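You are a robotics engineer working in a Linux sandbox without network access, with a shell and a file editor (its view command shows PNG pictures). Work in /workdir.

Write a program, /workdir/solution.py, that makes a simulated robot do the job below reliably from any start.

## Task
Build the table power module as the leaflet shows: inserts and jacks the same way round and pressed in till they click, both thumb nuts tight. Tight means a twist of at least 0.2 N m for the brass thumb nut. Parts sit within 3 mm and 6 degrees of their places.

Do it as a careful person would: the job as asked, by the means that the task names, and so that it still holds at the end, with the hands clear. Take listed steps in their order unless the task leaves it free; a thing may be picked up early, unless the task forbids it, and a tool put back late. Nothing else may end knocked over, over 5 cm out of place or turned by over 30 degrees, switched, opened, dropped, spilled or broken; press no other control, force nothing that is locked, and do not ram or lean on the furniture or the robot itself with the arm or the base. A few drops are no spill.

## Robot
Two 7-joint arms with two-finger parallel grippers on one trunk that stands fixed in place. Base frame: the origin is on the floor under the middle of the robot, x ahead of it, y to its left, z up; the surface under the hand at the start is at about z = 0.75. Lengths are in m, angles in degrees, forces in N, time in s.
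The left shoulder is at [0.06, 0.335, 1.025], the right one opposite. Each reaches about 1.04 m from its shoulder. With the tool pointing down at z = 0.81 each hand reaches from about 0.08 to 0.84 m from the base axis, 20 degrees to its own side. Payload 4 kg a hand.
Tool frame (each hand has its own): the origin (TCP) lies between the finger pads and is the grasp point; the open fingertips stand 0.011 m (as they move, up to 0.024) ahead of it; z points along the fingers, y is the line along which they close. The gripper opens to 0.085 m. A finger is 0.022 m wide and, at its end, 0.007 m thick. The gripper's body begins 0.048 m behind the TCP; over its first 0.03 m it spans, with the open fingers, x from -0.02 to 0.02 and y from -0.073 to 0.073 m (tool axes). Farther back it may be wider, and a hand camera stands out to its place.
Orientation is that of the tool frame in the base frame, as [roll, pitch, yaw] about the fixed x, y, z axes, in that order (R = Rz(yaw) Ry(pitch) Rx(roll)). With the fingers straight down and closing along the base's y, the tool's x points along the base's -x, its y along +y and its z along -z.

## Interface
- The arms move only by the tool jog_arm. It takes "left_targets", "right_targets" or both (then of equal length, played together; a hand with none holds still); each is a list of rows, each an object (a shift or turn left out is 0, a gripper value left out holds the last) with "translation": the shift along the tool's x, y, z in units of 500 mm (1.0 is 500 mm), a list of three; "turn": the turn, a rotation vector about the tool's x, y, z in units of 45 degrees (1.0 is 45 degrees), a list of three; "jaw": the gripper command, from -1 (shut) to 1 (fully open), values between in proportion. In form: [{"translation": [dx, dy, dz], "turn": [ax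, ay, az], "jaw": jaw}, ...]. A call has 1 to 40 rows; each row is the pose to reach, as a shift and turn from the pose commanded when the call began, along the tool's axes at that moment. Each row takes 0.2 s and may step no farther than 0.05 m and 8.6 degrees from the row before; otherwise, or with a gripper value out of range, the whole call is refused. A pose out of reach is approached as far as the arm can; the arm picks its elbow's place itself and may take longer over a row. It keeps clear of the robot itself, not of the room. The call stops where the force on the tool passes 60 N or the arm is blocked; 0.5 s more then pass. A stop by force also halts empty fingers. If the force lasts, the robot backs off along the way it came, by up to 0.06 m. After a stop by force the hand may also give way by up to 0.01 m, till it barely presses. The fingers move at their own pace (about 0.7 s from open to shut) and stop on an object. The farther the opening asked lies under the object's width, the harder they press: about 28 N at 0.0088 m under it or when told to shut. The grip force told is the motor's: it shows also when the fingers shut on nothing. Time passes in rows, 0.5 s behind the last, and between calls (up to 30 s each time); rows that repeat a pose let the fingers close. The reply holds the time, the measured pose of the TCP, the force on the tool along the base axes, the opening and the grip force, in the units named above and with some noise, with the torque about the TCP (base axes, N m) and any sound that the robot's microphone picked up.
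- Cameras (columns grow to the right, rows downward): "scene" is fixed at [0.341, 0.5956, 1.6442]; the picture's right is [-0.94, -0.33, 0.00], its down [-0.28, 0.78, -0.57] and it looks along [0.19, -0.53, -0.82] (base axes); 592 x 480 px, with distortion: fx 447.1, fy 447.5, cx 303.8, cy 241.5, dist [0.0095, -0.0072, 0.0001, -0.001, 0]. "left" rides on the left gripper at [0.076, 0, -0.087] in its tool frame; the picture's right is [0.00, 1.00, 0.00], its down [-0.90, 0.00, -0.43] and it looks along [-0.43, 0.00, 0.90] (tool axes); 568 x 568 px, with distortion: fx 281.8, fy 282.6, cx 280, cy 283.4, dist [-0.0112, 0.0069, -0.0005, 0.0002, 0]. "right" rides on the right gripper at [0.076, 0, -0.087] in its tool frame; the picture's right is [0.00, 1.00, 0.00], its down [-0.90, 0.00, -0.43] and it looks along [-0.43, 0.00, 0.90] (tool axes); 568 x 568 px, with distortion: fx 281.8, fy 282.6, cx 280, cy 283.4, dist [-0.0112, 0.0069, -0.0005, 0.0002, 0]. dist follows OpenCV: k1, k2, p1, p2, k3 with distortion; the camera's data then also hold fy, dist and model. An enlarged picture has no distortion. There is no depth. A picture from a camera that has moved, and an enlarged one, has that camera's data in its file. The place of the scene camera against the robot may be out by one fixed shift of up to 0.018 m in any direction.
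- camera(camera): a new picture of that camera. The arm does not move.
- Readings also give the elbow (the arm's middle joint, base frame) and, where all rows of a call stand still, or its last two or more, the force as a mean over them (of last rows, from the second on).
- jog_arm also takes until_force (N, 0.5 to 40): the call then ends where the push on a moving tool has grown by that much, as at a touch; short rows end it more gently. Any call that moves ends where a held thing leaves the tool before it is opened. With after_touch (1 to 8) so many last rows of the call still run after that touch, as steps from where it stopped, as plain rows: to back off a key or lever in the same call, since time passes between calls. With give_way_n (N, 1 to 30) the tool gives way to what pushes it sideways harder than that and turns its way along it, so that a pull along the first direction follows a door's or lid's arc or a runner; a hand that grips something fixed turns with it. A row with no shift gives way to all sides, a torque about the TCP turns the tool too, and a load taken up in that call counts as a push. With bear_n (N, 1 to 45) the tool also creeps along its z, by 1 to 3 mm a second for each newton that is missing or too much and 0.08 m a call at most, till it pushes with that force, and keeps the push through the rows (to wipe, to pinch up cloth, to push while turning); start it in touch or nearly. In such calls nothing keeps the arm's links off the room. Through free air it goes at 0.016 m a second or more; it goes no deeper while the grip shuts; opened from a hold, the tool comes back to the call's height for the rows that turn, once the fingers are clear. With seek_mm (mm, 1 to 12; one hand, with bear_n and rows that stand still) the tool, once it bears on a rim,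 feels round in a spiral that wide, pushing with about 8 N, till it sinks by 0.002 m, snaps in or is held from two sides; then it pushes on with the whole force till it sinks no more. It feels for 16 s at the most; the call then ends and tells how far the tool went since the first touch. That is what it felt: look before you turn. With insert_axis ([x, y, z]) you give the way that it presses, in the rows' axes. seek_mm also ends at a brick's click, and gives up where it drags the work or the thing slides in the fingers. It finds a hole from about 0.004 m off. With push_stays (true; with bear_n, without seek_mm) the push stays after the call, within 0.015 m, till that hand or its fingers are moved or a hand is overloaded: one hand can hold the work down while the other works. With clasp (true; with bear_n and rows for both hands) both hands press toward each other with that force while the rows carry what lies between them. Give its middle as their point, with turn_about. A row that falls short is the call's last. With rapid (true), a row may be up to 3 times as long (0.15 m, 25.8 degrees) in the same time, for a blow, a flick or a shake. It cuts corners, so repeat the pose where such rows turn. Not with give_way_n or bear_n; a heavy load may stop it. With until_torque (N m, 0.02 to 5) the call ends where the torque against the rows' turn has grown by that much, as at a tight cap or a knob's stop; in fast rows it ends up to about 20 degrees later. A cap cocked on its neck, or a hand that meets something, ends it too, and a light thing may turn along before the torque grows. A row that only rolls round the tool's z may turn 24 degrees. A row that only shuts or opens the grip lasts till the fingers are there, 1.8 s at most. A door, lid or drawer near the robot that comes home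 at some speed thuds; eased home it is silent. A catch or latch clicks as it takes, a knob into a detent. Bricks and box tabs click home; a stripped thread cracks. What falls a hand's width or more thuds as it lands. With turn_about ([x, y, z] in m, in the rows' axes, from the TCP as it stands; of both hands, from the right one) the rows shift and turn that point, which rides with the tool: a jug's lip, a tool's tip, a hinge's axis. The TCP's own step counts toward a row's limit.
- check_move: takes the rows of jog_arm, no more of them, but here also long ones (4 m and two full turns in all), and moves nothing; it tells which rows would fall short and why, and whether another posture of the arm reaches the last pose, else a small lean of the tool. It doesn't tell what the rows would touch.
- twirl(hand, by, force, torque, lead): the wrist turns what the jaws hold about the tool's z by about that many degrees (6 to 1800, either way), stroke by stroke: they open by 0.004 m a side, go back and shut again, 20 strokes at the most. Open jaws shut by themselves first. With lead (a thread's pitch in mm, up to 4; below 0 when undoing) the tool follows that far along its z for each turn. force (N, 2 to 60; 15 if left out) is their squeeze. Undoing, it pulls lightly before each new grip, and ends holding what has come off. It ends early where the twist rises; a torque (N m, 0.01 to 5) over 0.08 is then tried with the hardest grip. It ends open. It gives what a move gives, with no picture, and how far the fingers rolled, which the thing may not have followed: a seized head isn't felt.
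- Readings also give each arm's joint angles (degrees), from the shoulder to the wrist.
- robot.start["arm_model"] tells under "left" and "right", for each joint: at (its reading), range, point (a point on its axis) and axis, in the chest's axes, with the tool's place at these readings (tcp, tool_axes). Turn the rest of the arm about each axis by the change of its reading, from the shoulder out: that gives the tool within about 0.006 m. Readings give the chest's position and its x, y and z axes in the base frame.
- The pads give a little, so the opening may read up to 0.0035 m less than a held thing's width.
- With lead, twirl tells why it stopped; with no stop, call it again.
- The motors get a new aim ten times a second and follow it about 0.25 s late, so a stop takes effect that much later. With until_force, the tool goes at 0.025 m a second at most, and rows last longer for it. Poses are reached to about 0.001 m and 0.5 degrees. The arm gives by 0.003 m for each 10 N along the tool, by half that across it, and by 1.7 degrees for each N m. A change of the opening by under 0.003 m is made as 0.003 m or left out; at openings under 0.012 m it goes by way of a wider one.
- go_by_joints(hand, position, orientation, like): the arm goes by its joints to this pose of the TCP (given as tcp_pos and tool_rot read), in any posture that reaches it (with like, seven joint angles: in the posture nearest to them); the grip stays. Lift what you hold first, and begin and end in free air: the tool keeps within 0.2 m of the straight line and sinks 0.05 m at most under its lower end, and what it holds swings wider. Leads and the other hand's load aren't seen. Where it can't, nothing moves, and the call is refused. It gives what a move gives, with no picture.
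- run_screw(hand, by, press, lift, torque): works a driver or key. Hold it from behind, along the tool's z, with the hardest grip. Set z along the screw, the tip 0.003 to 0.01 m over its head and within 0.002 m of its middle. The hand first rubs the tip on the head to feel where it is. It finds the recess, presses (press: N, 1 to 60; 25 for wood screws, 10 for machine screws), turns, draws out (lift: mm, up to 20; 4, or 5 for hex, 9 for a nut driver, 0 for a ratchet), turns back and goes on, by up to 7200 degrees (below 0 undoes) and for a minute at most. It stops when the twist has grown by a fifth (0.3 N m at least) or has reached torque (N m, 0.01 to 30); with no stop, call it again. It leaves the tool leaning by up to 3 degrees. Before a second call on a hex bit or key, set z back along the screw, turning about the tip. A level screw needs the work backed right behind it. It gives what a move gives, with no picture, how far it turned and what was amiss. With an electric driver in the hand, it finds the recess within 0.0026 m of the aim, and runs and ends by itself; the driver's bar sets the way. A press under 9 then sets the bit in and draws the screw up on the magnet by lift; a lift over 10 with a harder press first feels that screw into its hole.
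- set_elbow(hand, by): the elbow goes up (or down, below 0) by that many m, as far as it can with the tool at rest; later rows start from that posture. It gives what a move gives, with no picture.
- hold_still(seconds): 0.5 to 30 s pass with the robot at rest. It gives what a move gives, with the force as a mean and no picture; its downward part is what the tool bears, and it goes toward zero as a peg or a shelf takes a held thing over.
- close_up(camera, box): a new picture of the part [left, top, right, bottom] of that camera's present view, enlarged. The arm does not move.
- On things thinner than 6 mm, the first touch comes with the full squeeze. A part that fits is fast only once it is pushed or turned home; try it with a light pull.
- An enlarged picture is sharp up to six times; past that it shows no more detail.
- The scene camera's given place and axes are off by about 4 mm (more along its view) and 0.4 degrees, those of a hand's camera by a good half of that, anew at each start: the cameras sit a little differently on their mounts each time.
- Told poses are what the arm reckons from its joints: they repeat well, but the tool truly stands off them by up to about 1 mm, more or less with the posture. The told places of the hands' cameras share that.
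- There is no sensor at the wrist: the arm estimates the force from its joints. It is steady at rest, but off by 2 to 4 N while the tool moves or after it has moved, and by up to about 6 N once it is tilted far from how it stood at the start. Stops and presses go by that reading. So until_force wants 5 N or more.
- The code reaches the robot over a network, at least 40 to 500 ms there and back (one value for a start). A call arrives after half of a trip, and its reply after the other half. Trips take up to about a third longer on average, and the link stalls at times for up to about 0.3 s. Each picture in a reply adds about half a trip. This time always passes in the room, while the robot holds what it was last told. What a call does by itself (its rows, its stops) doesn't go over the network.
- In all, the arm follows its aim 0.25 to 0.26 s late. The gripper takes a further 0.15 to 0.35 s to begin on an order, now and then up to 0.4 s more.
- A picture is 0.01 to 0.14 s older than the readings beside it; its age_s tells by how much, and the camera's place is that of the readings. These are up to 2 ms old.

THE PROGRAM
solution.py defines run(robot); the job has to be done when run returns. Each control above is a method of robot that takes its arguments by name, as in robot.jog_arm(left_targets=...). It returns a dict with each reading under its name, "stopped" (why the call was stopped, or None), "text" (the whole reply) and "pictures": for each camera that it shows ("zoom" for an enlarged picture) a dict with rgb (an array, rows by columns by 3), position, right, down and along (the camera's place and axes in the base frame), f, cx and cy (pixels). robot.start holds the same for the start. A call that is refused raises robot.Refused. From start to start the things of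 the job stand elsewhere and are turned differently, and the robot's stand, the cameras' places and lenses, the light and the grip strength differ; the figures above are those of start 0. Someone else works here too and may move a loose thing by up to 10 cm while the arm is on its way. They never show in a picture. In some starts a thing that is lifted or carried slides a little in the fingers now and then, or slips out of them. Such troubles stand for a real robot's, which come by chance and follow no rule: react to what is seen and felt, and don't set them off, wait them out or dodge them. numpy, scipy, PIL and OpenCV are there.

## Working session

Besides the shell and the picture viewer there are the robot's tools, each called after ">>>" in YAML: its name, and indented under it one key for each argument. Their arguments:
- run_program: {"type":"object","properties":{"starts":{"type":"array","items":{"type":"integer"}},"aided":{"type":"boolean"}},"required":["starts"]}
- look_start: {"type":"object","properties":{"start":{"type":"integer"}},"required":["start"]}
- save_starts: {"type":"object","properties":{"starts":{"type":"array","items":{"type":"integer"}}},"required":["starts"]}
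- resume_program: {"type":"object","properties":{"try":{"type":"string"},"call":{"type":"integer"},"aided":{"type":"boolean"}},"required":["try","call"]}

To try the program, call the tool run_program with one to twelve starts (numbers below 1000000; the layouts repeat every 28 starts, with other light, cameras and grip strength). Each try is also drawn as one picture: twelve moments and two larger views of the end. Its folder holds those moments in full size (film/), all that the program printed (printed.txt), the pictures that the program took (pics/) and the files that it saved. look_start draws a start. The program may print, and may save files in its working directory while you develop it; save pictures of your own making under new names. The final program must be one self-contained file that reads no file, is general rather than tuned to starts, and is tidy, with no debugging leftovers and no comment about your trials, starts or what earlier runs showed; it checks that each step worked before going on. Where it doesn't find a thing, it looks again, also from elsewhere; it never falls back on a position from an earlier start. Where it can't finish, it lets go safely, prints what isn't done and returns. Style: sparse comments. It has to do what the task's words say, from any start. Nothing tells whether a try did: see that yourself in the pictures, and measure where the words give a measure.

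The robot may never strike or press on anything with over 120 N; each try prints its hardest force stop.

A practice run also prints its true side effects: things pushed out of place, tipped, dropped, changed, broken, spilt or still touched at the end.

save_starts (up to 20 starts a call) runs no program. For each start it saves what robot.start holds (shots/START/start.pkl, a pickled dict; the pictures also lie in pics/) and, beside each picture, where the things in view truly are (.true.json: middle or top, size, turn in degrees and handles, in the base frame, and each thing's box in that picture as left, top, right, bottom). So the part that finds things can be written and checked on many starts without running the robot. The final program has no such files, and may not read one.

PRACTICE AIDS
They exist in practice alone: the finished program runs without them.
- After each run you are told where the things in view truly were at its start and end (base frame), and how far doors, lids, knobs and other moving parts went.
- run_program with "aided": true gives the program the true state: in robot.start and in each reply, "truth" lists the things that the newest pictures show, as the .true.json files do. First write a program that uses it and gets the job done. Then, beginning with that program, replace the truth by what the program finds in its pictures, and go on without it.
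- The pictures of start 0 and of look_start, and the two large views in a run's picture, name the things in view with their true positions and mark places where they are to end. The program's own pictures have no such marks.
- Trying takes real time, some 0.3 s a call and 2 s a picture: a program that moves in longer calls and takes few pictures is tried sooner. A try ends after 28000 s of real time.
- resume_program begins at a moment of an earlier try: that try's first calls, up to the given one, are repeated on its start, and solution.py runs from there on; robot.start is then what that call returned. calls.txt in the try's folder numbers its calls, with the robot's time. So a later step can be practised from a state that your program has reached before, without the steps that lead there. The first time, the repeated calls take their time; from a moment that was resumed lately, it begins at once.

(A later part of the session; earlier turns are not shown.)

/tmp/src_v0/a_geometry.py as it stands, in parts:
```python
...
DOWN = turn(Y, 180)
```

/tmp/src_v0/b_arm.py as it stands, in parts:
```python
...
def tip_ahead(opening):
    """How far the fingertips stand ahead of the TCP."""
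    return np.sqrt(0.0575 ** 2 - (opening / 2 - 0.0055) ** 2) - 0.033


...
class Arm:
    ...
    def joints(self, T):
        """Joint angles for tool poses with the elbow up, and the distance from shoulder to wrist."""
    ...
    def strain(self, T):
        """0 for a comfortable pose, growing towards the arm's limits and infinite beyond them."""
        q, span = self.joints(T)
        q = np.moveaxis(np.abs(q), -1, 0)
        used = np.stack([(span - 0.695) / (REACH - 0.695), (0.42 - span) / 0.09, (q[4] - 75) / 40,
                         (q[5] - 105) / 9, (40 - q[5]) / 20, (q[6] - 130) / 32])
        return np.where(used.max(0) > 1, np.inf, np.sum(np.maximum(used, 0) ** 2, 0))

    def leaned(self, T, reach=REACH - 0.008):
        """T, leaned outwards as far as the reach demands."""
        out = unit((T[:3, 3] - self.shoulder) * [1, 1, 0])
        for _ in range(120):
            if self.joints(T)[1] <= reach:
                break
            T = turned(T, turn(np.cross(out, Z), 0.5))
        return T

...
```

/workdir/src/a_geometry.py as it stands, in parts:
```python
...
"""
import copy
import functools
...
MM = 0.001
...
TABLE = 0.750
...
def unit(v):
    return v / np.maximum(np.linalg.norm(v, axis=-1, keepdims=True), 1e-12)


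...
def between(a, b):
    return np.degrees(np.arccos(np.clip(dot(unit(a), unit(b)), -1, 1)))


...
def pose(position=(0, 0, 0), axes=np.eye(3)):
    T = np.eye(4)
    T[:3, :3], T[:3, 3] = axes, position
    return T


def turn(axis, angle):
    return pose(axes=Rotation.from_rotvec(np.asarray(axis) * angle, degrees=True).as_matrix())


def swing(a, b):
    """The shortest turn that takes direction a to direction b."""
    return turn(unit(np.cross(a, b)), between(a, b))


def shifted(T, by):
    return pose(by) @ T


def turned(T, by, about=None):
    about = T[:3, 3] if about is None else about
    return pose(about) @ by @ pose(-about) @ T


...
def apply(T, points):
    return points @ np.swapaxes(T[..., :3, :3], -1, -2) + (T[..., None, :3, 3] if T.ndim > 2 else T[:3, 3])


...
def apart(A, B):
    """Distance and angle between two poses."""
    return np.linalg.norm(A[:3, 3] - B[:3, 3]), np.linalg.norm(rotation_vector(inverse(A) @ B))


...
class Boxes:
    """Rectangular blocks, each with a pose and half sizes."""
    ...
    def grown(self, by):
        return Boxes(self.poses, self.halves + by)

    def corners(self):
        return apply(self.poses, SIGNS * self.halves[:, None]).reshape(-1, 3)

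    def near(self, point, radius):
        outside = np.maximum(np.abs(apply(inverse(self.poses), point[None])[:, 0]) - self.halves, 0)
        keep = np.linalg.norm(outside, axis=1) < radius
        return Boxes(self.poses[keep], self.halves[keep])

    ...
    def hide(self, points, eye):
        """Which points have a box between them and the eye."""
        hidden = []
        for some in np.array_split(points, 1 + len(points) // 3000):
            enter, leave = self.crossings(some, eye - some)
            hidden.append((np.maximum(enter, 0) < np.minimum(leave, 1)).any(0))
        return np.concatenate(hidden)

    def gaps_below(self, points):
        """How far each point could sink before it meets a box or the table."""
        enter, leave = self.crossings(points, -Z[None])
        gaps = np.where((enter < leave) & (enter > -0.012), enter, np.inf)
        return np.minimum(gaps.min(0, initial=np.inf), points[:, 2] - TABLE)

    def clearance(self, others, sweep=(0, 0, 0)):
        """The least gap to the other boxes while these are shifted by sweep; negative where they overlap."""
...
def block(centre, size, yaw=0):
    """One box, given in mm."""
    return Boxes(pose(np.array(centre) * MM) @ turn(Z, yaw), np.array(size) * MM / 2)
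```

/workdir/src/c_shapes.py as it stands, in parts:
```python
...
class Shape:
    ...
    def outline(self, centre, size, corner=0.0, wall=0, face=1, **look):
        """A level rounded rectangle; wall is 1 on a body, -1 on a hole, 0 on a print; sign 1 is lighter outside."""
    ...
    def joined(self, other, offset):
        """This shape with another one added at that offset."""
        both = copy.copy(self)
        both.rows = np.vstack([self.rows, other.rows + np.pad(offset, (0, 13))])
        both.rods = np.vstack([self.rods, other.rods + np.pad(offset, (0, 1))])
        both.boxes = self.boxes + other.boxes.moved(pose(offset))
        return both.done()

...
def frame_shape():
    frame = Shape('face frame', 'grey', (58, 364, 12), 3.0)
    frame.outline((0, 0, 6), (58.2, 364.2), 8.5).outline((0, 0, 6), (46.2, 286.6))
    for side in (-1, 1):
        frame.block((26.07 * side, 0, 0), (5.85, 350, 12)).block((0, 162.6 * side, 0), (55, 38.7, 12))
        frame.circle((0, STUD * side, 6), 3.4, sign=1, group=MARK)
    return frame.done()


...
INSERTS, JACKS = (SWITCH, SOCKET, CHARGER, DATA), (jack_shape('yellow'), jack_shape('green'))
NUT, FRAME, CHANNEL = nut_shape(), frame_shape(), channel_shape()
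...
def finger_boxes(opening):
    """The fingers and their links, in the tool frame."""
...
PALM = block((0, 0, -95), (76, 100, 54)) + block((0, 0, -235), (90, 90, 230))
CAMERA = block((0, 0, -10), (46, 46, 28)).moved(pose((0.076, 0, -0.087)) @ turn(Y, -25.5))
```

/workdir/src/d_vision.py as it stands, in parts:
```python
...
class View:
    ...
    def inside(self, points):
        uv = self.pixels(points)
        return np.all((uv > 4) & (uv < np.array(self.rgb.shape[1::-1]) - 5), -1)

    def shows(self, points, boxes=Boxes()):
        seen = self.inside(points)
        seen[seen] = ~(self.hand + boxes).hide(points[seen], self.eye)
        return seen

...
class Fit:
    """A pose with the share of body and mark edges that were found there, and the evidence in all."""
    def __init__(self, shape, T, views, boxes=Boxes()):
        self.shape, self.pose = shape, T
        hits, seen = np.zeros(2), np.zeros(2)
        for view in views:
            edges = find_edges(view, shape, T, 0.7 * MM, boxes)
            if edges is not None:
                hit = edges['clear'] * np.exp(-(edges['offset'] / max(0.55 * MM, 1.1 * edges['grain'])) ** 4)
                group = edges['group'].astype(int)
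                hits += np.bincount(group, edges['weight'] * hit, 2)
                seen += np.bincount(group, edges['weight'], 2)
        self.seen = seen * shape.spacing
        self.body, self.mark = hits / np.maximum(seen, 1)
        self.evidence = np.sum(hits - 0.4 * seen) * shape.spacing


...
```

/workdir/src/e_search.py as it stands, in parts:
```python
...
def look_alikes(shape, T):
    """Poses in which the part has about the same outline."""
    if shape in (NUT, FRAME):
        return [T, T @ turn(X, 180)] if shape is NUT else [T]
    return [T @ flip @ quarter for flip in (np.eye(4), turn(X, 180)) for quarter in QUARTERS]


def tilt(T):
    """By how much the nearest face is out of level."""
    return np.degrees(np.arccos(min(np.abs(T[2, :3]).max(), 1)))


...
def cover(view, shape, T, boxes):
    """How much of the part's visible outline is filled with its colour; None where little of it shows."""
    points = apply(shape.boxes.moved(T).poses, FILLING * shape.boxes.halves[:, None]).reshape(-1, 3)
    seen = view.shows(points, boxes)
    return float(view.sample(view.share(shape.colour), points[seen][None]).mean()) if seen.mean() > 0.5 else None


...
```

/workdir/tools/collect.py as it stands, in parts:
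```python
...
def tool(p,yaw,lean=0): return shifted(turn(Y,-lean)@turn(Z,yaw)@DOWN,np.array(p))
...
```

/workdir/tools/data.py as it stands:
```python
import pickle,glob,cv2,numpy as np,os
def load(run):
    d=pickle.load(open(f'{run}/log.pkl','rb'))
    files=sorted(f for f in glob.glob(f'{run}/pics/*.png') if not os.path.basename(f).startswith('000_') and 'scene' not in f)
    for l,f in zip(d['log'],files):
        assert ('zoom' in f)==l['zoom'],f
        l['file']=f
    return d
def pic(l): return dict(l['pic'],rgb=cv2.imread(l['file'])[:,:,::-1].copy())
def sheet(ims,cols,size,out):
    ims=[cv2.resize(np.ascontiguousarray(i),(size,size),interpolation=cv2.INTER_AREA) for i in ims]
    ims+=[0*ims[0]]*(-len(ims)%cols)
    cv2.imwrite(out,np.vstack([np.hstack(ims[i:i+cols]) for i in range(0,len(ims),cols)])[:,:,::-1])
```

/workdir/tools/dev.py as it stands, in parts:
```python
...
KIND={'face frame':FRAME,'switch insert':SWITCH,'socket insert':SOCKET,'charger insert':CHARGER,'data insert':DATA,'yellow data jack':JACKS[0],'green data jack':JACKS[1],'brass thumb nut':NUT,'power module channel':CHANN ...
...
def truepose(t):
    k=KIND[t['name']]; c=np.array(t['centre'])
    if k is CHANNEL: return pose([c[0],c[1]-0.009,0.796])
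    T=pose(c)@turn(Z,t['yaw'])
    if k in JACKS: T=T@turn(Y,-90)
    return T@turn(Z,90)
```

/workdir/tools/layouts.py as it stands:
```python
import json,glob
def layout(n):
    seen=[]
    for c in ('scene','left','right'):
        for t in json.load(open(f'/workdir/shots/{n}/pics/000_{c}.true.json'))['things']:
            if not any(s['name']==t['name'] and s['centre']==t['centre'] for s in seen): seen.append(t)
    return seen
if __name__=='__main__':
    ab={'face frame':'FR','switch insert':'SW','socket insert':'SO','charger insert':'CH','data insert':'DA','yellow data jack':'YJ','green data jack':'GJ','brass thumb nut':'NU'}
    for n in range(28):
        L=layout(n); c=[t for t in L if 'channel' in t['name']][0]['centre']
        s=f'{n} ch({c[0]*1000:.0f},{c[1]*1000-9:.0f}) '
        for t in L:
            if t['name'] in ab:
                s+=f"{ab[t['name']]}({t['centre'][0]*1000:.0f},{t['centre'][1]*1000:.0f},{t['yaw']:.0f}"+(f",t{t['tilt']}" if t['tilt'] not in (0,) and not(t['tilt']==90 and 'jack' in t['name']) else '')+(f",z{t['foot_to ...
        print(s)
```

```bash
cd /workdir && python3 - <<'E'
s=open('/workdir/src/d_vision.py').read()
s=s.replace("""        self.evidence = np.sum(hits - 0.4 * seen) * shape.spacing
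""","""        self.surplus = (hits - 0.4 * seen) * shape.spacing
        self.evidence = self.surplus.sum()
""")
s=s.replace("""        seen = self.inside(points)
        seen[seen] = ~(self.hand + boxes).hide(points[seen], self.eye)
""","""        seen = self.inside(points)
        seen[seen] = ~(self.hand + boxes).hide(points[seen], self.eye)
""")
open('/workdir/src/d_vision.py','w').write(s)
E
cat > src/f_plan.py <<'E'


# ---------------------------------------------------------------- what is where

class Part:
    """A loose part, with a score for each kind and way round that has its outline."""

    def __init__(self, guesses):
        self.guesses = sorted(guesses, key=lambda g: -g[0])
        score, self.shape, self.pose = self.guesses[0]
        self.sure = len(guesses) == 1 or score - self.guesses[1][0] > 22
        self.seen_from = None

    @classmethod
    def seen(cls, fit, view, boxes, earlier=None):
        if fit.shape in (NUT, FRAME):
            return cls([(0, fit.shape, fit.pose)])
        guesses = []
        for shape in INSERTS if fit.shape in INSERTS else [fit.shape]:
            for T in look_alikes(shape, fit.pose):
                score = Fit(shape, T, [view], boxes).surplus[MARK] * (1 if shape in INSERTS else 3) + 8 * (shape is fit.shape)
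                guesses.append((score + (earlier.belief(shape, T) if earlier else 5 * T[2, 2]), shape, T))
        return cls(guesses)

    def belief(self, shape, T):
        scores = [score for score, other, V in self.guesses if other is shape and apart(T, V)[1] < 30]
        return max([-45] + [score - self.guesses[0][0] for score in scores])

    def moved(self, by):
        return Part([(score, shape, by @ T) for score, shape, T in self.guesses])

    @property
    def position(self):
        return self.pose[:3, 3]

    @property
    def boxes(self):
        return self.shape.boxes.moved(self.pose)


BOARD_PLACE = pose((-0.010, 0, -0.042))
LEAFLET = block((15, 0, 155), (40, 440, 330)).moved(pose((0.165, 0, -0.004)) @ turn(Y, 30))


class Scene:
    """The board with the module as far as it is built, the leaflet behind it, and the loose parts."""

    def __init__(self, channel):
        self.channel, self.module, self.loose = channel, CHANNEL, []

    @property
    def board(self):
        return self.channel @ BOARD_PLACE

    @property
    def front(self):
        """The board's pose with x pointing away from the robot."""
        return self.board @ turn(Z, 180 * (self.channel[0, 0] < 0))

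    def things(self, but=None):
        return sum((part.boxes for part in self.loose if part is not but), Boxes())

    def solids(self, but=None):
        return self.module.boxes.moved(self.channel) + BOARD.boxes.moved(self.board) + self.things(but)

    def obstacles(self, but=None):
        table = Boxes(pose((0.6, 0, TABLE - 0.5)), (1, 1, 0.5))
        return self.solids(but) + self.things(but).grown(2 * MM) + LEAFLET.moved(self.front).grown(10 * MM) + table

    def rests(self, but):
        """Free places on the table in front of the board, where both arms reach."""
        places = [apply(self.front, np.array([-BOARD.half[0] - ahead, 0, 0])) * X + (0, y, TABLE)
                  for ahead in (0.06, 0.11) for y in (0, 0.07, -0.07, 0.14, -0.14)]
        return [place for place in places if not len(self.things(but).near(place, 0.065).poses)][:5]


# ---------------------------------------------------------------- grasps

LIFT = 0.045


def hand_boxes(opening):
    return finger_boxes(opening) + (PALM + CAMERA).grown(3 * MM)


def lowest(poses, points):
    return (poses[..., 2, :3] @ points.T).min(-1) + poses[..., 2, 3]


def grasps(shape, T):
    """Tool poses in the part's frame, the widths that they grip, and the cost of how little of it the pads cover."""
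    up, found = T[2, :3], []
    if shape is NUT:
        closings = [turn(Z, angle)[:3, :3] @ unit(np.cross(Z, up + 0.02 * X)) for angle in range(0, 360, 15)]
    else:
        closings = [X, -X] if shape is FRAME else [X, -X, Y, -Y, Z, -Z]
    shifts = {FRAME: (0, 25, -25, 50, -50), NUT: (0, 5, -5, 9, -9)}.get(shape, (0, 4, -4) if shape in JACKS else (0,))
    offsets = np.array(list(itertools.product(shifts, np.arange(-13, 6) if shape in INSERTS else np.arange(-6, 6)))) * MM
    steps = np.linspace(-1, 1, 15)
    for y in closings:
        if abs(y @ up) > 0.36:
            continue
        a = -Z if abs(y[2]) < 0.5 else X
        b = np.cross(y, a)
        if shape is NUT:
            width, enough, face = 2 * shape.half[0], 0.9, (2.7 + 4.7 * steps[:, None]) * MM * Z
        else:
            sides = np.minimum([np.abs(a) @ shape.half, np.abs(b) @ shape.half], 0.065)
            face = (steps[:, None, None] * sides[0] * a + steps[:, None] * sides[1] * b).reshape(-1, 3)
            width, enough = 2 * np.abs(y) @ shape.half, 0.13 if shape in INSERTS else 0.45 if shape in JACKS else 0.11
        for pitch in range(0, 360, 5):
            z = turn(y, pitch)[:3, :3] @ a
            if z @ up > -0.4:
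                continue
            x = np.cross(y, z)
            across, along = face @ x - offsets[:, :1], face @ z - offsets[:, 1:]
            covered = np.mean(np.clip((0.0105 - np.abs(across)) / 0.003, 0, 1) * np.clip(-along / 0.003, 0, 1), 1) / enough
            for (shift, depth), share in zip(offsets[covered > 0.55], covered[covered > 0.55]):
                G = pose(shift * x + (depth - tip_ahead(width)) * z, np.stack([x, y, z], 1))
                found.append((G, width, 3 * max(1 - share, 0) - 20 * depth + 20 * abs(shift)))
    return [np.array(column) for column in zip(*found)]


def upwards(tool):
    """The steepest direction in which the open fingers slide past what is between them."""
    return unit(Z - tool[2, 1] * tool[:3, 1])


def is_free(tool, width, opening, obstacles, own=Boxes()):
    """Whether the hand can come down to the pose and close there."""
    sweep, obstacles = 0.08 * upwards(tool), obstacles.near(tool[:3, 3], 0.42)
    return (finger_boxes(width).moved(tool).clearance(obstacles.near(tool[:3, 3], 0.1)) > 1.2 * MM
            and hand_boxes(opening).moved(tool).clearance(obstacles + own, sweep) > 1.2 * MM)


Plan = collections.namedtuple('Plan', 'cost arm part grasp width opening target final')


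def moves(scene, arms, part, targets, final, replaced=None):
    """Ways to take the part to one of the target poses, all of one attitude; the cheapest first."""
    shape, obstacles = part.shape, scene.obstacles(replaced or part)
    G, width, cost = grasps(shape, part.pose)
    pick, keep = part.pose @ G, np.ones(len(G), bool)
    hand = hand_boxes(width.min()).corners()
    for T in (part.pose, targets[0]):
        keep &= lowest(T @ G, hand) > lowest(T, shape.skin) - (MM if tilt(T) > 2 else -0.5 * MM)
    if final or shape is FRAME:
        lean = between(G[:, :3, 2], -Z)
        keep &= (lean < 16) & ((np.abs(G[:, 0, 1]) > 0.99) | (shape is NUT))
        cost = cost + (lean / (4 if shape is NUT else 9)) ** 2
    cost = cost + (between(pick[:, :3, 2], -Z) / 40) ** 2
    options = []
    for arm in arms:
        own = cost + arm.strain(pick) + arm.strain(pose(LIFT * Z) @ pick) + arm.detour(pick)
        order = [i for i in np.argsort(own) if keep[i] and np.isfinite(own[i])][:600]
        put = targets[None] @ G[order][:, None]
        total = own[order, None] + arm.strain(put) + arm.strain(pose(LIFT * Z) @ put)
        total += np.abs(arm.joints(put)[0][..., 6] - arm.joints(pick[order])[0][:, 6:]) / (100 if shape is FRAME else 400)
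        total += 0.02 * np.arange(len(targets)) / 12
        options += [(total[k, j] + extra, arm, order[k], j, slack) for k, j in np.argwhere(np.isfinite(total))
                    for slack, extra in ((0.013, 0), (0.007, 1))]
    reachable = functools.cache(lambda i, slack: is_free(pick[i], width[i], width[i] + slack, obstacles, part.boxes))
    placeable = functools.cache(lambda i, j: is_free(targets[j] @ G[i], width[i], width[i] + 0.008, obstacles))
    for total, arm, i, j, slack in sorted(options, key=lambda o: o[0]):
        if reachable(i, slack) and placeable(i, j):
            yield Plan(total, arm, part, G[i], width[i], width[i] + slack, targets[j], final)


def rest_poses(scene, part, face):
    """Poses on the free places with that side up."""
    attitude = swing(face, Z) if face[2] > -0.5 else turn(X, 180)
    yaws = (0, 180) if part.shape is FRAME else range(0, 360, 30)
    height = -lowest(attitude, part.shape.skin) if part.shape is not FRAME else FRAME.half[2]
    poses = [pose(place + height * Z) @ turn(Z, yaw) @ attitude for place in scene.rests(part) for yaw in yaws]
    others = scene.things(part)
    return np.array([T for T in poses if part.shape.boxes.moved(T).clearance(others) > 0.02])


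def next_move(scene, arms, part, goals, regrasps=2, replaced=None):
    """The first move of the shortest way to a goal, by way of a rest in front of the board where needed."""
    shape, up = part.shape, part.pose[2, :3]
    if up[2] > (0.998 if shape is NUT or shape in JACKS else 0.9):
        plan = next(moves(scene, arms, part, goals, True, replaced), None)
        if plan:
            return plan
    sides = [unit(up * [1, 1, 0] + 1e-3 * X)] if shape is NUT else [] if shape is FRAME else [X, -X, Y, -Y]
    for count, faces in enumerate(([Z], sorted(sides, key=lambda face: -face @ up))[:regrasps]):
        for face in faces:
            targets, failed = rest_poses(scene, replaced or part, face), set()
            for plan in moves(scene, arms, part, targets, False, replaced) if len(targets) else ():
                if plan.target.tobytes() not in failed:
                    if next_move(scene, arms, Part([(0, shape, plan.target)]), goals, count, replaced or part):
                        return plan._replace(cost=plan.cost + 10 * (count + 1))
                    failed.add(plan.target.tobytes())
                    if len(failed) > 12:
                        break
    return None
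E
sed -i 's/^import copy/import collections\nimport copy/' src/a_geometry.py
python3 - <<'E'
s=open('/workdir/src/b_arm.py').read()
s=s.replace('''    def leaned(self, T''','''    def detour(self, T):
        """A small cost for poses that are far from the hand's present one."""
        here = self.pose
        agreement = np.einsum('...ij,ij', T[..., :3, :3], here[:3, :3])
        return np.linalg.norm(T[..., :2, 3] - here[:2, 3], axis=-1) * 2 + 0.3 * np.sqrt(np.maximum(3 - agreement, 0))

    def leaned(self, T''')
open('/workdir/src/b_arm.py','w').write(s)
E
python3 -V
cat > tools/plantest.py <<'E'
exec(open('/workdir/tools/dev.py').read())
from layouts import layout
class J:
    state={'chest position':[0,0,1.025]}
    for n,s in(('left',1),('right',-1)): state[n+'_tcp_pos']=[0.36,0.56*s,1.0]; state[n+'_tool_rot']=[180,0,0]
arms=[Arm(J,'left'),Arm(J,'right')]
def rough(t,B,solids):
    k=KIND[t['name']]; T=truepose(t); c=T[:3,3]; d=c-B[:3,3]
    out=X*np.sign(d[0]) if abs(d[0])-0.155>abs(d[1])-0.4 else Y*np.sign(d[1])
    if k in JACKS:
        T=pose(c)@turn(Z,t['yaw'])@turn(Y,-t['tilt'])@turn(Z,90*rng.integers(4))
    elif t['tilt']: T=turned(T,turn(np.cross(Z,out),t['tilt']))
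    return shifted(T,-Z*solids.gaps_below(apply(T,k.skin)).min())
rng=np.random.default_rng(0)
for n in eval(sys.argv[1]):
    L=[t for t in layout(n) if t['name'] in KIND]; S=Scene(truepose([t for t in L if 'channel' in t['name']][0])); sol=S.solids()
    S.loose=[Part([(0,KIND[t['name']],rough(t,S.board,sol))]) for t in L if KIND[t['name']] not in(CHANNEL,BOARD)]
    s='%2d'%n; t0=time.time()
    for shape,off in STEPS:
        goal=S.channel@pose(np.array(off)*MM); goals=np.array([goal,goal@turn(Z,180)] if shape is FRAME else [goal@turn(Z,a) for a in range(0,360,30)] if shape is NUT else [goal])
        s+=' '+shape.name[:2].upper()+':'
        for _ in range(4):
            c=[p for p in S.loose if p.shape is shape]
            if not c: s+='none'; break
            pl=[q for q in(next_move(S,arms,p,goals) for p in c) if q]
            if not pl: s+='FAIL'; S.loose.remove(c[0]); break
            q=min(pl,key=lambda q:q.cost); S.loose.remove(q.part)
            a,b=between((q.part.pose@q.grasp)[:3,2],-Z),between((q.target@q.grasp)[:3,2],-Z)
            s+=q.arm.name[0]+('%.0f/%.0f'%(a,b) if a+b>1 else '')+('n' if q.opening-q.width<0.01 else '')
            if q.final: break
            S.loose.append(Part([(0,shape,q.target)]))
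        S.module=S.module.joined(shape,np.array(off)*MM)
    print(s,'%.0fs'%(time.time()-t0),flush=True)
E
python3 tools/plantest.py '[0,1,25]'
```

```text
Python 3.13.15
 0 SW:l SO:l SO:l SO:l25/30l CH:l DA:r YE:r20/70r GR:r20/70r FA:FAIL TH:l TH:r 7s
 1 SW:r15/15l SO:l SO:l SO:r17/0 CH:lr DA:r YE:r20/70r GR:r5/5r20/70r FA:FAIL TH:l TH:r9/40r 9s
25 SW:r5/5l SO:l5/5 SO:l13/20r5/5 SO:r25/25r CH:l16/0r DA:r YE:r5/5r20/70r GR:r25/65r FA:FAIL TH:l TH:r 10s
```

```bash
cd /workdir && python3 - <<'E'
s=open('/workdir/src/f_plan.py').read()
s=s.replace("    cost = cost + (between(pick[:, :3, 2], -Z) / 40) ** 2\n","    cost = cost + sum((between((T @ G)[:, :3, 2], -Z) / 45) ** 2 for T in (part.pose, targets[0]))\n")
s=s.replace("0.45 if shape in JACKS else 0.11","0.45 if shape in JACKS else 0.08")
open('/workdir/src/f_plan.py','w').write(s)
E
cat > /tmp/t.py <<'E'
exec(open('/workdir/tools/dev.py').read())
G,w,c=grasps(FRAME,np.eye(4)); print(len(G))
k=between(G[:,:3,2],-Z)<1
for g,cc in list(zip(G[k],c[k]))[:14]: print(g[:3,3]/MM,cc)
for a in (20,25,30,35): print(a, lowest(turn(Y,a)@DOWN,CAMERA.corners())/MM, lowest(turn(Y,-a)@DOWN,CAMERA.corners())/MM, lowest(turn(Y,-a)@DOWN,finger_boxes(.016).corners())/MM)
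E
python3 /tmp/t.py; python3 tools/plantest.py '[0]'
```

```text
1584
[-0.    0.   19.48] 1.2766439909297054
[-0.    0.   18.48] 0.8976114890400602
[-0.    0.   17.48] 0.5185789871504154
[-0.    0.   16.48] 0.13954648526077001
[-0.    0.   15.48] -0.08
[-0.    0.   14.48] -0.1
[-0.   25.   19.48] 1.595238095238095
[-0.   25.   18.48] 1.1784126984126984
[-0.   25.   17.48] 0.7615873015873018
[-0.   25.   16.48] 0.44
[-0.   25.   15.48] 0.42
[-0.   25.   14.48] 0.4
[  0.   -25.    19.48] 1.595238095238095
[  0.   -25.    18.48] 1.1784126984126984
20 101.56075179969095 36.55132972787762 -26.733596376588913
25 106.76720735576241 26.438111280866767 -26.804062503711066
30 107.55198159257321 16.123682843240466 -26.670533530444516
35 107.11679967487729 5.686543443431218 -26.334025692902845
 0 SW:l SO:l SO:l SO:l25/30l CH:l DA:r YE:r40/50l5/5 GR:r45/45r FA:FAIL TH:l TH:r 7s
```

```bash
cd /workdir && python3 - <<'E'
s=open('/workdir/src/c_shapes.py').read()
s=s.replace("""    frame.outline((0, 0, 6), (58.2, 364.2), 8.5).outline((0, 0, 6), (46.2, 286.6))
""","""    frame.outline((0, 0, 6), (58.2, 364.2), 8.5).outline((0, 0, 6), (46.2, 286.6))
    frame.outline((0, 0, -6), (58.2, 364.2), 8.5, wall=1, face=-1, crease=0)
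""")
s=s.replace("CAMERA = block((0, 0, -10), (46, 46, 28))","CAMERA = block((0, 0, -10), (60, 56, 42))")
open('/workdir/src/c_shapes.py','w').write(s)
s=open('/workdir/src/f_plan.py').read()
s=s.replace("    height = -lowest(attitude, part.shape.skin) if part.shape is not FRAME else FRAME.half[2]\n","    height = -lowest(attitude, part.shape.skin)\n")
open('/workdir/src/f_plan.py','w').write(s)
E
(python3 tools/plantest.py 'range(0,14)' > /tmp/o0.txt & python3 tools/plantest.py 'range(14,28)' > /tmp/o1.txt; wait); cat /tmp/o0.txt /tmp/o1.txt
```

```text
 0 SW:l SO:l SO:l SO:l20/25l CH:l DA:r YE:r40/50l5/5 GR:r40/50r FA:l TH:l TH:r 9s
 1 SW:r15/15l SO:l SO:l SO:r17/0 CH:lr DA:r YE:r20/70r GR:r5/5r40/50r FA:r TH:l TH:r24/25r 11s
 2 SW:rl5/5 SO:l SO:l SO:l CH:l DA:r YE:l50/40r5/5 GR:rr30/60r FA:l TH:l TH:r 9s
 3 SW:r5/5 SO:l SO:l SO:l5/5 CH:l DA:r6/20r YE:r40/50r GR:r40/50r FA:l TH:l TH:l6/40r 9s
 4 SW:r SO:l SO:l SO:r CH:l5/5 DA:r YE:r40/50r GR:r25/50r FA:r TH:l TH:r 7s
 5 SW:r26/35l SO:l13/0 SO:l5/5 SO:l5/5 CH:l DA:l YE:r30/60l GR:r38/70l FA:l7/0 TH:l5/5 TH:r 7s
 6 SW:r10/10 SO:l SO:l SO:l CH:l DA:r YE:r30/60r GR:r40/50r FA:l TH:l TH:r 6s
 7 SW:r19/30l SO:l SO:l SO:l CH:l24/35r DA:r YE:r15/15l30/60r5/5 GR:r40/50r FA:r TH:r TH:l33/15r 12s
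 8 SW:l10/10 SO:l SO:l SO:l CH:l DA:r YE:r26/40l GR:l17/10r30/60l FA:l TH:l TH:r 11s
 9 SW:rl SO:l SO:l SO:l CH:l5/20r DA:l15/0 YE:r50/40l GR:r30/60l5/5 FA:l TH:l TH:r 10s
10 SW:r5/5 SO:l SO:l SO:l10/10 CH:r13/0 DA:r10/10 YE:r5/5r40/50r GR:rr40/50r FA:r TH:l5/5 TH:r 8s
11 SW:r10/10 SO:l SO:l SO:l5/5l CH:l DA:r YE:l45/45l GR:l45/45r FA:l TH:l TH:r 9s
12 SW:r12/0l SO:l SO:l SO:l CH:l DA:r YE:r40/50l GR:rr40/50r FA:l TH:l5/5 TH:r 10s
13 SW:r SO:l SO:l SO:l CH:l5/5 DA:r YE:r20/70nr GR:l50/40r FA:r TH:l TH:r 6s
14 SW:rl SO:l SO:l SO:l5/5 CH:l5/5 DA:r YE:r20/70r GR:r60/30r FA:l TH:l35/55l TH:r5/5 8s
15 SW:r19/10 SO:l SO:l SO:l5/5 CH:l DA:r YE:rl45/45r GR:rr30/60r FA:l5/0 TH:l TH:r 9s
16 SW:rl SO:l SO:l SO:l5/5 CH:l DA:r YE:r20/70r GR:r35/55r FA:l TH:l TH:r5/5 6s
17 SW:r10/10l5/5 SO:l SO:l SO:l5/5 CH:l DA:r YE:l15/15r35/55r GR:rr40/50r FA:l4/0 TH:l TH:r 9s
18 SW:l10/10 SO:l SO:l SO:l CH:l DA:r10/10 YE:r35/55l GR:r5/5l30/60r5/5 FA:l TH:l5/5 TH:l15/40r 8s
19 SW:r5/5 SO:l SO:l SO:l CH:l DA:r YE:r30/60r GR:r40/30r FA:l TH:r5/5 TH:l23/40r 7s
20 SW:rl SO:l SO:l15/0 SO:l5/5 CH:l13/0 DA:r YE:r35/55r GR:r20/20l30/60r FA:l5/0 TH:l TH:r5/5 10s
21 SW:r5/5l SO:l SO:l13/0 SO:l CH:l5/5 DA:l49/65r YE:r30/60r GR:r50/40r FA:l TH:l TH:r 9s
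22 SW:r SO:l SO:l5/5 SO:l8/20l CH:l5/5 DA:r5/5 YE:r20/70r GR:r45/45r FA:l5/0 TH:l TH:r 9s
23 SW:rl SO:l SO:l SO:l CH:l DA:r YE:l50/40r GR:r30/60l5/5 FA:l TH:l TH:r 9s
24 SW:r5/5l SO:l SO:l SO:l CH:l5/5 DA:r YE:FAIL GR:r5/5r40/50r FA:l TH:l TH:r 9s
25 SW:r5/5l SO:l5/5 SO:l10/15r5/5 SO:r25/25r CH:l16/0r DA:r YE:r5/5r50/40r GR:r30/60r FA:r5/5 TH:l TH:r 11s
26 SW:rl SO:l5/5 SO:l10/10r5/5 SO:l20/20r CH:lr DA:r YE:r30/60r GR:r40/50r FA:r5/5 TH:l TH:l35/55r 12s
27 SW:r6/20l SO:l SO:l SO:l CH:l DA:r YE:r30/60r GR:r25/25r30/60r FA:l TH:l TH:r 8s
```

```bash
cd /workdir && python3 - <<'E'
s=open('/workdir/src/c_shapes.py').read()
s=s.replace("CAMERA = block((0, 0, -10), (60, 56, 42))","CAMERA = block((0, 0, -10), (48, 48, 30))")
open('/workdir/src/c_shapes.py','w').write(s)
s=open('/workdir/src/f_plan.py').read()
s=s.replace("""    hand = hand_boxes(width.min()).corners()
    for T in (part.pose, targets[0]):
        keep &= lowest(T @ G, hand) > lowest(T, shape.skin) - (MM if tilt(T) > 2 else -0.5 * MM)
""","""    for T in (part.pose, targets[0]):
        floor = lowest(T, shape.skin)
        keep &= lowest(T @ G, finger_boxes(width.min()).corners()) > floor - (MM if tilt(T) > 2 else -MM)
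        keep &= lowest(T @ G, (PALM + CAMERA).corners()) > floor + 0.025
""")
s=s.replace("cost = cost + (lean / (4 if shape is NUT else 9)) ** 2","cost = cost + lean / (2 if shape is NUT else 6)")
open('/workdir/src/f_plan.py','w').write(s)
E
cat > /tmp/t.py <<'E'
import sys; sys.argv=['','[]']
exec(open('/workdir/tools/plantest.py').read())
L=[t for t in layout(24) if t['name'] in KIND]; S=Scene(truepose([t for t in L if 'channel' in t['name']][0])); sol=S.solids()
t=[t for t in L if 'yellow' in t['name']][0]; print(t)
p=Part([(0,JACKS[0],rough(t,S.board,sol))]); S.loose=[p]; print(p.pose)
G,w,c=grasps(p.shape,p.pose); pick=p.pose@G; a=arms[1]
ok=np.isfinite(a.strain(pick)+a.strain(pose(LIFT*Z)@pick)); print(ok.sum())
fl=lowest(pick,finger_boxes(.0146).corners())>0.7512; print((ok&fl).sum())
for i in np.where(ok&fl)[0][::12]:
    h=hand_boxes(w[i]+.007).moved(pick[i]); print(between(pick[i,:3,2],-Z).round(),pick[i,:3,0],[round(h.clearance(o,.08*Z)/MM,1) for o in (sol,LEAFLET.moved(S.front).grown(.01),p.boxes)])
E
python3 /tmp/t.py | head -40
```

```text
{'name': 'yellow data jack', 'centre': [0.821, -0.167, 0.758], 'size': [0.015, 0.017, 0.028], 'yaw': -20.0, 'tilt': 90, 'foot_top_z': [0.75, 0.767], 'box': [261, 162, 273, 174]}
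[[-0.34  0.   -0.94  0.82]
 [-0.94 -0.    0.34 -0.17]
 [-0.    1.    0.    0.76]
 [ 0.    0.    0.    1.  ]]
866
134
15.0 [ 0.91 -0.33  0.26] [np.float64(1.6), np.float64(-4.4), np.float64(3.5)]
20.0 [ 0.88 -0.32  0.34] [np.float64(1.3), np.float64(-4.4), np.float64(3.5)]
30.0 [ 0.81 -0.3   0.5 ] [np.float64(0.2), np.float64(-3.8), np.float64(3.5)]
65.0 [ 0.4  -0.14  0.91] [np.float64(-12.8), np.float64(5.6), np.float64(3.5)]
30.0 [-0.81  0.3  -0.5 ] [np.float64(-3.6), np.float64(-1.1), np.float64(3.5)]
20.0 [-0.88  0.32 -0.34] [np.float64(5.0), np.float64(-4.9), np.float64(3.5)]
15.0 [-0.91  0.33 -0.26] [np.float64(5.4), np.float64(-5.1), np.float64(3.5)]
40.0 [-0.26 -0.72 -0.64] [np.float64(-5.5), np.float64(17.6), np.float64(3.5)]
25.0 [-0.31 -0.85 -0.42] [np.float64(-3.0), np.float64(20.3), np.float64(3.5)]
25.0 [0.31 0.85 0.42] [np.float64(-3.1), np.float64(6.3), np.float64(3.5)]
35.0 [0.28 0.77 0.57] [np.float64(-3.4), np.float64(18.0), np.float64(3.5)]
55.0 [0.2  0.54 0.82] [np.float64(-6.1), np.float64(21.2), np.float64(3.5)]
```

```bash
cd /workdir && python3 - <<'E'
s=open('/workdir/src/f_plan.py').read()
s=s.replace("LEAFLET = block((15, 0, 155), (40, 440, 330))","LEAFLET = block((20, 0, 153), (40, 420, 306))").replace("LEAFLET.moved(self.front).grown(10 * MM)","LEAFLET.moved(self.front).grown(8 * MM)")
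open('/workdir/src/f_plan.py','w').write(s)
import json,sys
sys.path.insert(0,'tools')
from layouts import layout
for n in range(28):
    L=layout(n); c=[t for t in L if 'channel' in t['name']][0]['centre']
    print(n,[(round(t['centre'][0]-c[0],3),round(t['centre'][1]-c[1]+.009,3),t['yaw'],t['size']) for t in L if 'leaflet' in t['name'] or 'instr' in t['name']],end=' ')
E
(python3 tools/plantest.py 'range(0,14)' > /tmp/o0.txt & python3 tools/plantest.py 'range(14,28)' > /tmp/o1.txt; wait); cat /tmp/o0.txt /tmp/o1.txt
```

```text
0 [] 1 [] 2 [] 3 [] 4 [] 5 [] 6 [(0.25, 0.0, -90.0, [0.42, 0.193, 0.265])] 7 [(0.25, -0.0, -90.0, [0.42, 0.193, 0.265])] 8 [] 9 [] 10 [] 11 [(0.25, 0.0, -90.0, [0.42, 0.193, 0.265])] 12 [] 13 [] 14 [(0.25, 0.0, -90.0, [0.42, 0.193, 0.265])] 15 [(0.25, 0.0, -90.0, [0.42, 0.193, 0.265])] 16 [] 17 [(0.25, 0.0, -90.0, [0.42, 0.193, 0.265])] 18 [(0.25, 0.0, -90.0, [0.42, 0.193, 0.265])] 19 [] 20 [] 21 [] 22 [(0.25, -0.0, -90.0, [0.42, 0.193, 0.265])] 23 [] 24 [] 25 [] 26 [] 27 []  0 SW:l SO:l SO:l SO:l20/25l CH:l DA:r YE:r30/60l GR:r35/55r FA:l TH:l TH:r 7s
 1 SW:r15/15l SO:l SO:l SO:r17/0 CH:lr DA:r YE:r10/10r35/55r GR:rr30/60r FA:r TH:l TH:r24/25r 8s
 2 SW:rl5/5 SO:l SO:l SO:l CH:l DA:r YE:l55/35r GR:rr30/60r FA:l TH:l TH:r 6s
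 3 SW:r5/5 SO:l SO:l SO:l5/5 CH:l DA:r6/20r YE:r30/60r GR:r30/60r FA:l TH:l TH:l1/35r 7s
 4 SW:r SO:l SO:l SO:r CH:l5/5 DA:r YE:r55/35r GR:r30/45r FA:r TH:l TH:r 4s
 5 SW:r26/35l SO:l13/0 SO:l SO:l5/5 CH:l DA:l YE:r30/60l GR:r13/5l30/60r FA:l7/0 TH:l5/5 TH:r 6s
 6 SW:r10/10 SO:l SO:l SO:l CH:l DA:r YE:r30/60r GR:r35/55r FA:l TH:l TH:r 5s
 7 SW:r14/25l SO:l SO:l SO:l CH:l10/20r DA:r YE:rl30/60r GR:r35/55r FA:r TH:r TH:l33/15r 8s
 8 SW:l10/10 SO:l SO:l SO:l CH:l DA:r YE:r26/40l GR:l17/10r30/60l FA:l TH:l TH:r 6s
 9 SW:rl SO:l SO:l SO:l CH:l5/20r DA:l15/0 YE:r55/35l GR:r30/60l FA:l TH:l TH:r 6s
10 SW:r5/5 SO:l SO:l SO:l10/10 CH:r13/0 DA:r5/5 YE:r5/5r30/60r GR:rr30/60r FA:r TH:l5/5 TH:r 7s
11 SW:r10/10 SO:l SO:l SO:l5/5l CH:l DA:r YE:l55/35l GR:l55/35r FA:l TH:l TH:r 7s
12 SW:r12/0l SO:l SO:l SO:l CH:l DA:r YE:r30/60l GR:rr30/60r FA:l TH:l5/5 TH:r 7s
13 SW:r SO:l SO:l SO:l CH:l5/5 DA:r YE:r5/5r35/55r GR:l55/35r FA:r TH:l TH:r 6s
14 SW:rl SO:l SO:l SO:l5/5 CH:l5/5 DA:r YE:l10/10l55/35r GR:r55/35r FA:l TH:r15/15 TH:l35/55r 7s
15 SW:r19/10 SO:l SO:l SO:l CH:l DA:r YE:rl55/35r GR:rr30/60r FA:l5/0 TH:l TH:r 6s
16 SW:rl SO:l SO:l SO:l5/5 CH:l DA:r YE:l20/20r30/60r GR:r35/55r FA:l TH:l TH:r5/5 6s
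17 SW:r10/10l SO:l SO:l SO:l CH:l DA:r YE:l10/10r35/55r GR:rr35/55r FA:l4/0 TH:l TH:r 7s
18 SW:l10/10 SO:l SO:l SO:l CH:l DA:r10/10 YE:r35/55l GR:r5/5l30/60r FA:l TH:l TH:l15/40r 7s
19 SW:r5/5 SO:l SO:l SO:l CH:l DA:r YE:r30/60r GR:r35/35r FA:l TH:r5/5 TH:l23/40r 5s
20 SW:rl SO:l SO:l15/0 SO:l10/10 CH:l13/0 DA:r YE:r35/55r GR:r20/20l30/60r FA:l5/0 TH:l TH:r5/5 8s
21 SW:r5/5l SO:l SO:l13/0 SO:l CH:l DA:r14/30r YE:r30/60r GR:r55/35r FA:l TH:l TH:r 7s
22 SW:r SO:l SO:l SO:l8/20l CH:l5/5 DA:r YE:rl35/55r GR:r30/60r FA:l5/0 TH:l TH:r 7s
23 SW:rl SO:l SO:l SO:l CH:l DA:r YE:l55/35r GR:r30/60l FA:l TH:l TH:r 6s
24 SW:r5/5l SO:l SO:l SO:l CH:l5/5 DA:r YE:r20/20r30/60l GR:r5/5r55/35r FA:l TH:l TH:r 6s
25 SW:r5/5l SO:l5/5 SO:l10/15r5/5 SO:r25/25r CH:l16/0r DA:r YE:r5/5r55/35r GR:r30/60r FA:r TH:l TH:r 10s
26 SW:rl SO:l5/5 SO:l10/10r5/5 SO:l20/20r CH:lr DA:r YE:r30/60r GR:r30/60r FA:r TH:l TH:l35/55r 10s
27 SW:r6/20l SO:l SO:l SO:l CH:l DA:r YE:r30/60r GR:r10/10l30/60r FA:l TH:l TH:r 5s
```

```bash
cd /workdir && cut -c1-260 runs/010_start56/printed.txt | head -12; echo; cut -c1-260 runs/010_start84/printed.txt | sed -n '1,7p;22,50p'
```

```text
r [606.7 -69.8 848.7] e [-0.3  0.2  0.8] 0.3 F [-0.5, 1.6, 0.2] w 0.0448 25.1 
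raw 14.8 [0.6065, -0.07, 0.8209] [180.0, -0.1, 90.0] [-0.2, 0.0, 1.5] [0.11, -0.06, -0.07] 0.0448 25.0 ['the right tool went since the first touch: [-0.0003, -0.0005, -0.022]', 'stopped in row 5 (right hand): it sank and bears again, or is held from two sides;
raw 17.1 [0.607, -0.0698, 0.8196] [179.9, -0.1, 90.1] [-6.8, -4.0, 24.7] [0.05, 0.22, -0.02] 0.0448 25.0 ['heard: snap']
raw 18.3 [0.607, -0.0698, 0.8196] [179.9, -0.1, 90.1] [-5.9, -3.5, 21.7] [0.09, 0.17, -0.02] 0.0448 24.7 []
raw 19.5 [0.607, -0.0698, 0.8196] [179.9, -0.1, 90.1] [-5.1, -3.0, 18.5] [0.1, 0.11, -0.02] 0.0448 25.2 []
raw 21.2 [0.607, -0.0699, 0.8195] [179.9, -0.1, 90.1] [0.0, 0.1, 1.2] [0.18, -0.09, -0.06] 0.06 0.0 []
r [606.6 -70.1 869.9] e [ -0.4  -0.1 -10.1] 0.5 F [-0.2, 0.4, -0.5] w 0.06 0.0 
TRUTH [([0.607, -0.07, 0.789], -90.0, 0, [0.77, 0.808])]
r [ 489.9 -252.8  865.8] e [ 0.  -0.1 -0.1] 0.3 F [0.2, 2.6, -0.1] w 0.04 0.1 
r [ 482.7 -239.9  811.2] e [ 0.3 -0.2 -0.7] 0.1 F [0.1, -0.5, 0.6] w 0.04 0.1 
r [ 490.3 -253.   785. ] e [ 0.4 -0.3 -0.9] 0.1 F [-1.0, 1.1, 0.2] w 0.04 0.1 
r [ 490.2 -253.1  786.1] e [ 0.3 -0.4  0.2] 0.1 F [-1.4, 1.1, -0.6] w 0.0 19.9 

r [607.3 -69.8 847.7] e [ 0.3  0.2 -0.2] 0.3 F [-0.3, 0.8, 0.8] w 0.0451 35.6 
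raw 15.8 [0.6073, -0.0707, 0.8213] [180.0, 0.3, 90.2] [-0.5, 0.7, 1.6] [-0.19, -0.11, 0.01] 0.0451 35.6 ['the right tool went since the first touch: [-0.0004, 0.0002, -0.0223]', 'stopped in row 5 (right hand): it sank and bears again, or is held from two sides
raw 22.2 [0.6076, -0.0707, 0.8209] [180.0, 0.2, 90.2] [-7.0, -3.4, 23.0] [-0.27, 0.15, 0.02] 0.0451 35.9 []
raw 23.4 [0.6077, -0.0707, 0.8209] [180.0, 0.2, 90.2] [-5.9, -2.7, 19.9] [-0.28, 0.13, 0.01] 0.0451 35.9 []
raw 24.6 [0.6077, -0.0706, 0.821] [180.0, 0.2, 90.2] [-4.8, -2.1, 17.1] [-0.29, 0.09, 0.02] 0.0451 35.2 []
raw 26.2 [0.6082, -0.0699, 0.8206] [180.0, 0.3, 90.2] [-0.9, 1.4, 0.6] [-0.32, -0.2, 0.05] 0.0599 0.0 []
r [606.2 -69.8 869.6] e [ -0.8   0.2 -10.4] 0.3 F [0.4, 0.7, 0.3] w 0.0599 0.1 
r [ 499.6 -229.5  800. ] e [-0.4  0.5 -0.4] 0.3 F [0.2, 0.6, 1.1] w 0.0403 0.1 
r [ 499.5 -229.5  800.2] e [-0.5  0.5 -0.2] 0.2 F [0.5, 0.7, 1.5] w 0.0163 35.1 
r [ 499.4 -230.1  885. ] e [-0.6 -0.1  0. ] 0.2 F [-1.0, 1.1, 0.3] w 0.0163 36.2 
r [606.7 -79.3 884.4] e [-0.3  1.2 -0.6] 0.2 F [0.0, 0.4, 0.4] w 0.0163 35.5 
r [607.4 -79.7 853.6] e [0.4 0.8 0.2] 0.2 F [0.2, 1.3, -0.4] w 0.0163 35.9 
raw 63.9 [0.6089, -0.0782, 0.837] [-178.9, 0.4, 90.2] [-0.3, 0.7, 1.7] [-0.17, -0.31, 0.12] 0.0163 35.9 ['the right tool went since the first touch: [0.0017, 0.001, 0.0003]', 'stopped in row 5 (right hand): it sank and bears again, or is held from two sides; t
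TRUTH [([0.608, -0.08, 0.809], -90.0, 1, [0.795, 0.823])]
raw 65.2 [0.6089, -0.0781, 0.8371] [-178.9, 0.4, 90.2] [-0.4, 0.8, 1.1] [-0.14, -0.35, 0.13] 0.0163 35.9 []
raw 66.5 [0.6089, -0.0781, 0.837] [-178.9, 0.4, 90.2] [-0.4, 0.9, 0.7] [-0.16, -0.35, 0.12] 0.0303 0.1 []
r [607.7 -80.5 859.8] e [ 0.7  0.  -0.2] 0.1 F [0.1, 1.5, -0.6] w 0.0303 0.1 
TRUTH [([0.608, -0.08, 0.809], -90.0, 0, [0.795, 0.823])]
r [607.1 -80.6 860.6] e [ 0.1 -0.1  0.6] 0.1 F [-0.8, 1.1, -0.4] w 0.0 29.1 
r [607.4 -80.4 847.6] e [0.4 0.1 0.6] 0.1 F [-1.3, 1.8, 1.2] w 0.0 28.6 
raw 70.8 [0.6075, -0.0804, 0.8467] [-180.0, 0.0, 90.1] [-1.4, 0.8, 3.8] [-0.3, -0.42, -0.12] 0.0 26.2 []
raw 72.0 [0.6078, -0.0803, 0.8466] [-180.0, 0.0, 90.1] [-1.7, 0.5, 5.7] [-0.31, -0.41, -0.12] 0.0 25.7 []
raw 73.2 [0.6078, -0.0803, 0.8464] [179.8, -0.1, 90.1] [-1.4, 0.3, 8.2] [-0.26, -0.38, -0.13] 0.0 25.6 []
raw 74.4 [0.608, -0.0803, 0.8463] [179.8, -0.1, 90.1] [-1.8, -0.1, 11.2] [-0.28, -0.37, -0.14] 0.0 25.8 []
raw 75.6 [0.6082, -0.0803, 0.8459] [179.7, -0.1, 90.1] [-2.8, -0.6, 14.0] [-0.32, -0.35, -0.13] 0.0 25.6 []
raw 76.8 [0.6084, -0.0804, 0.8457] [179.7, 0.0, 90.1] [-3.6, -1.2, 16.8] [-0.34, -0.31, -0.13] 0.0 25.7 []
raw 78.0 [0.6087, -0.0804, 0.8441] [179.7, -0.1, 90.1] [-3.5, -1.8, 17.1] [-0.28, -0.23, -0.18] 0.0 25.5 ['heard: snap, snap']
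raw 79.2 [0.609, -0.0803, 0.8441] [179.6, -0.1, 90.1] [-4.2, -2.3, 20.0] [-0.3, -0.22, -0.21] 0.0 25.9 []
raw 80.4 [0.6092, -0.0802, 0.8441] [179.6, 0.0, 90.1] [-5.0, -3.0, 23.0] [-0.3, -0.16, -0.16] 0.0 26.1 []
raw 81.6 [0.6094, -0.08, 0.8441] [179.4, -0.1, 90.0] [-4.7, -2.9, 25.4] [-0.34, -0.2, -0.18] 0.0 26.2 []
r [605.9 -80.6 863.1] e [ -1.1  -0.1 -16.9] 0.5 F [-2.2, 0.9, -1.2] w 0.0851 0.1 
TRUTH [([0.608, -0.08, 0.806], -90.0, 0, [0.792, 0.82])]
```

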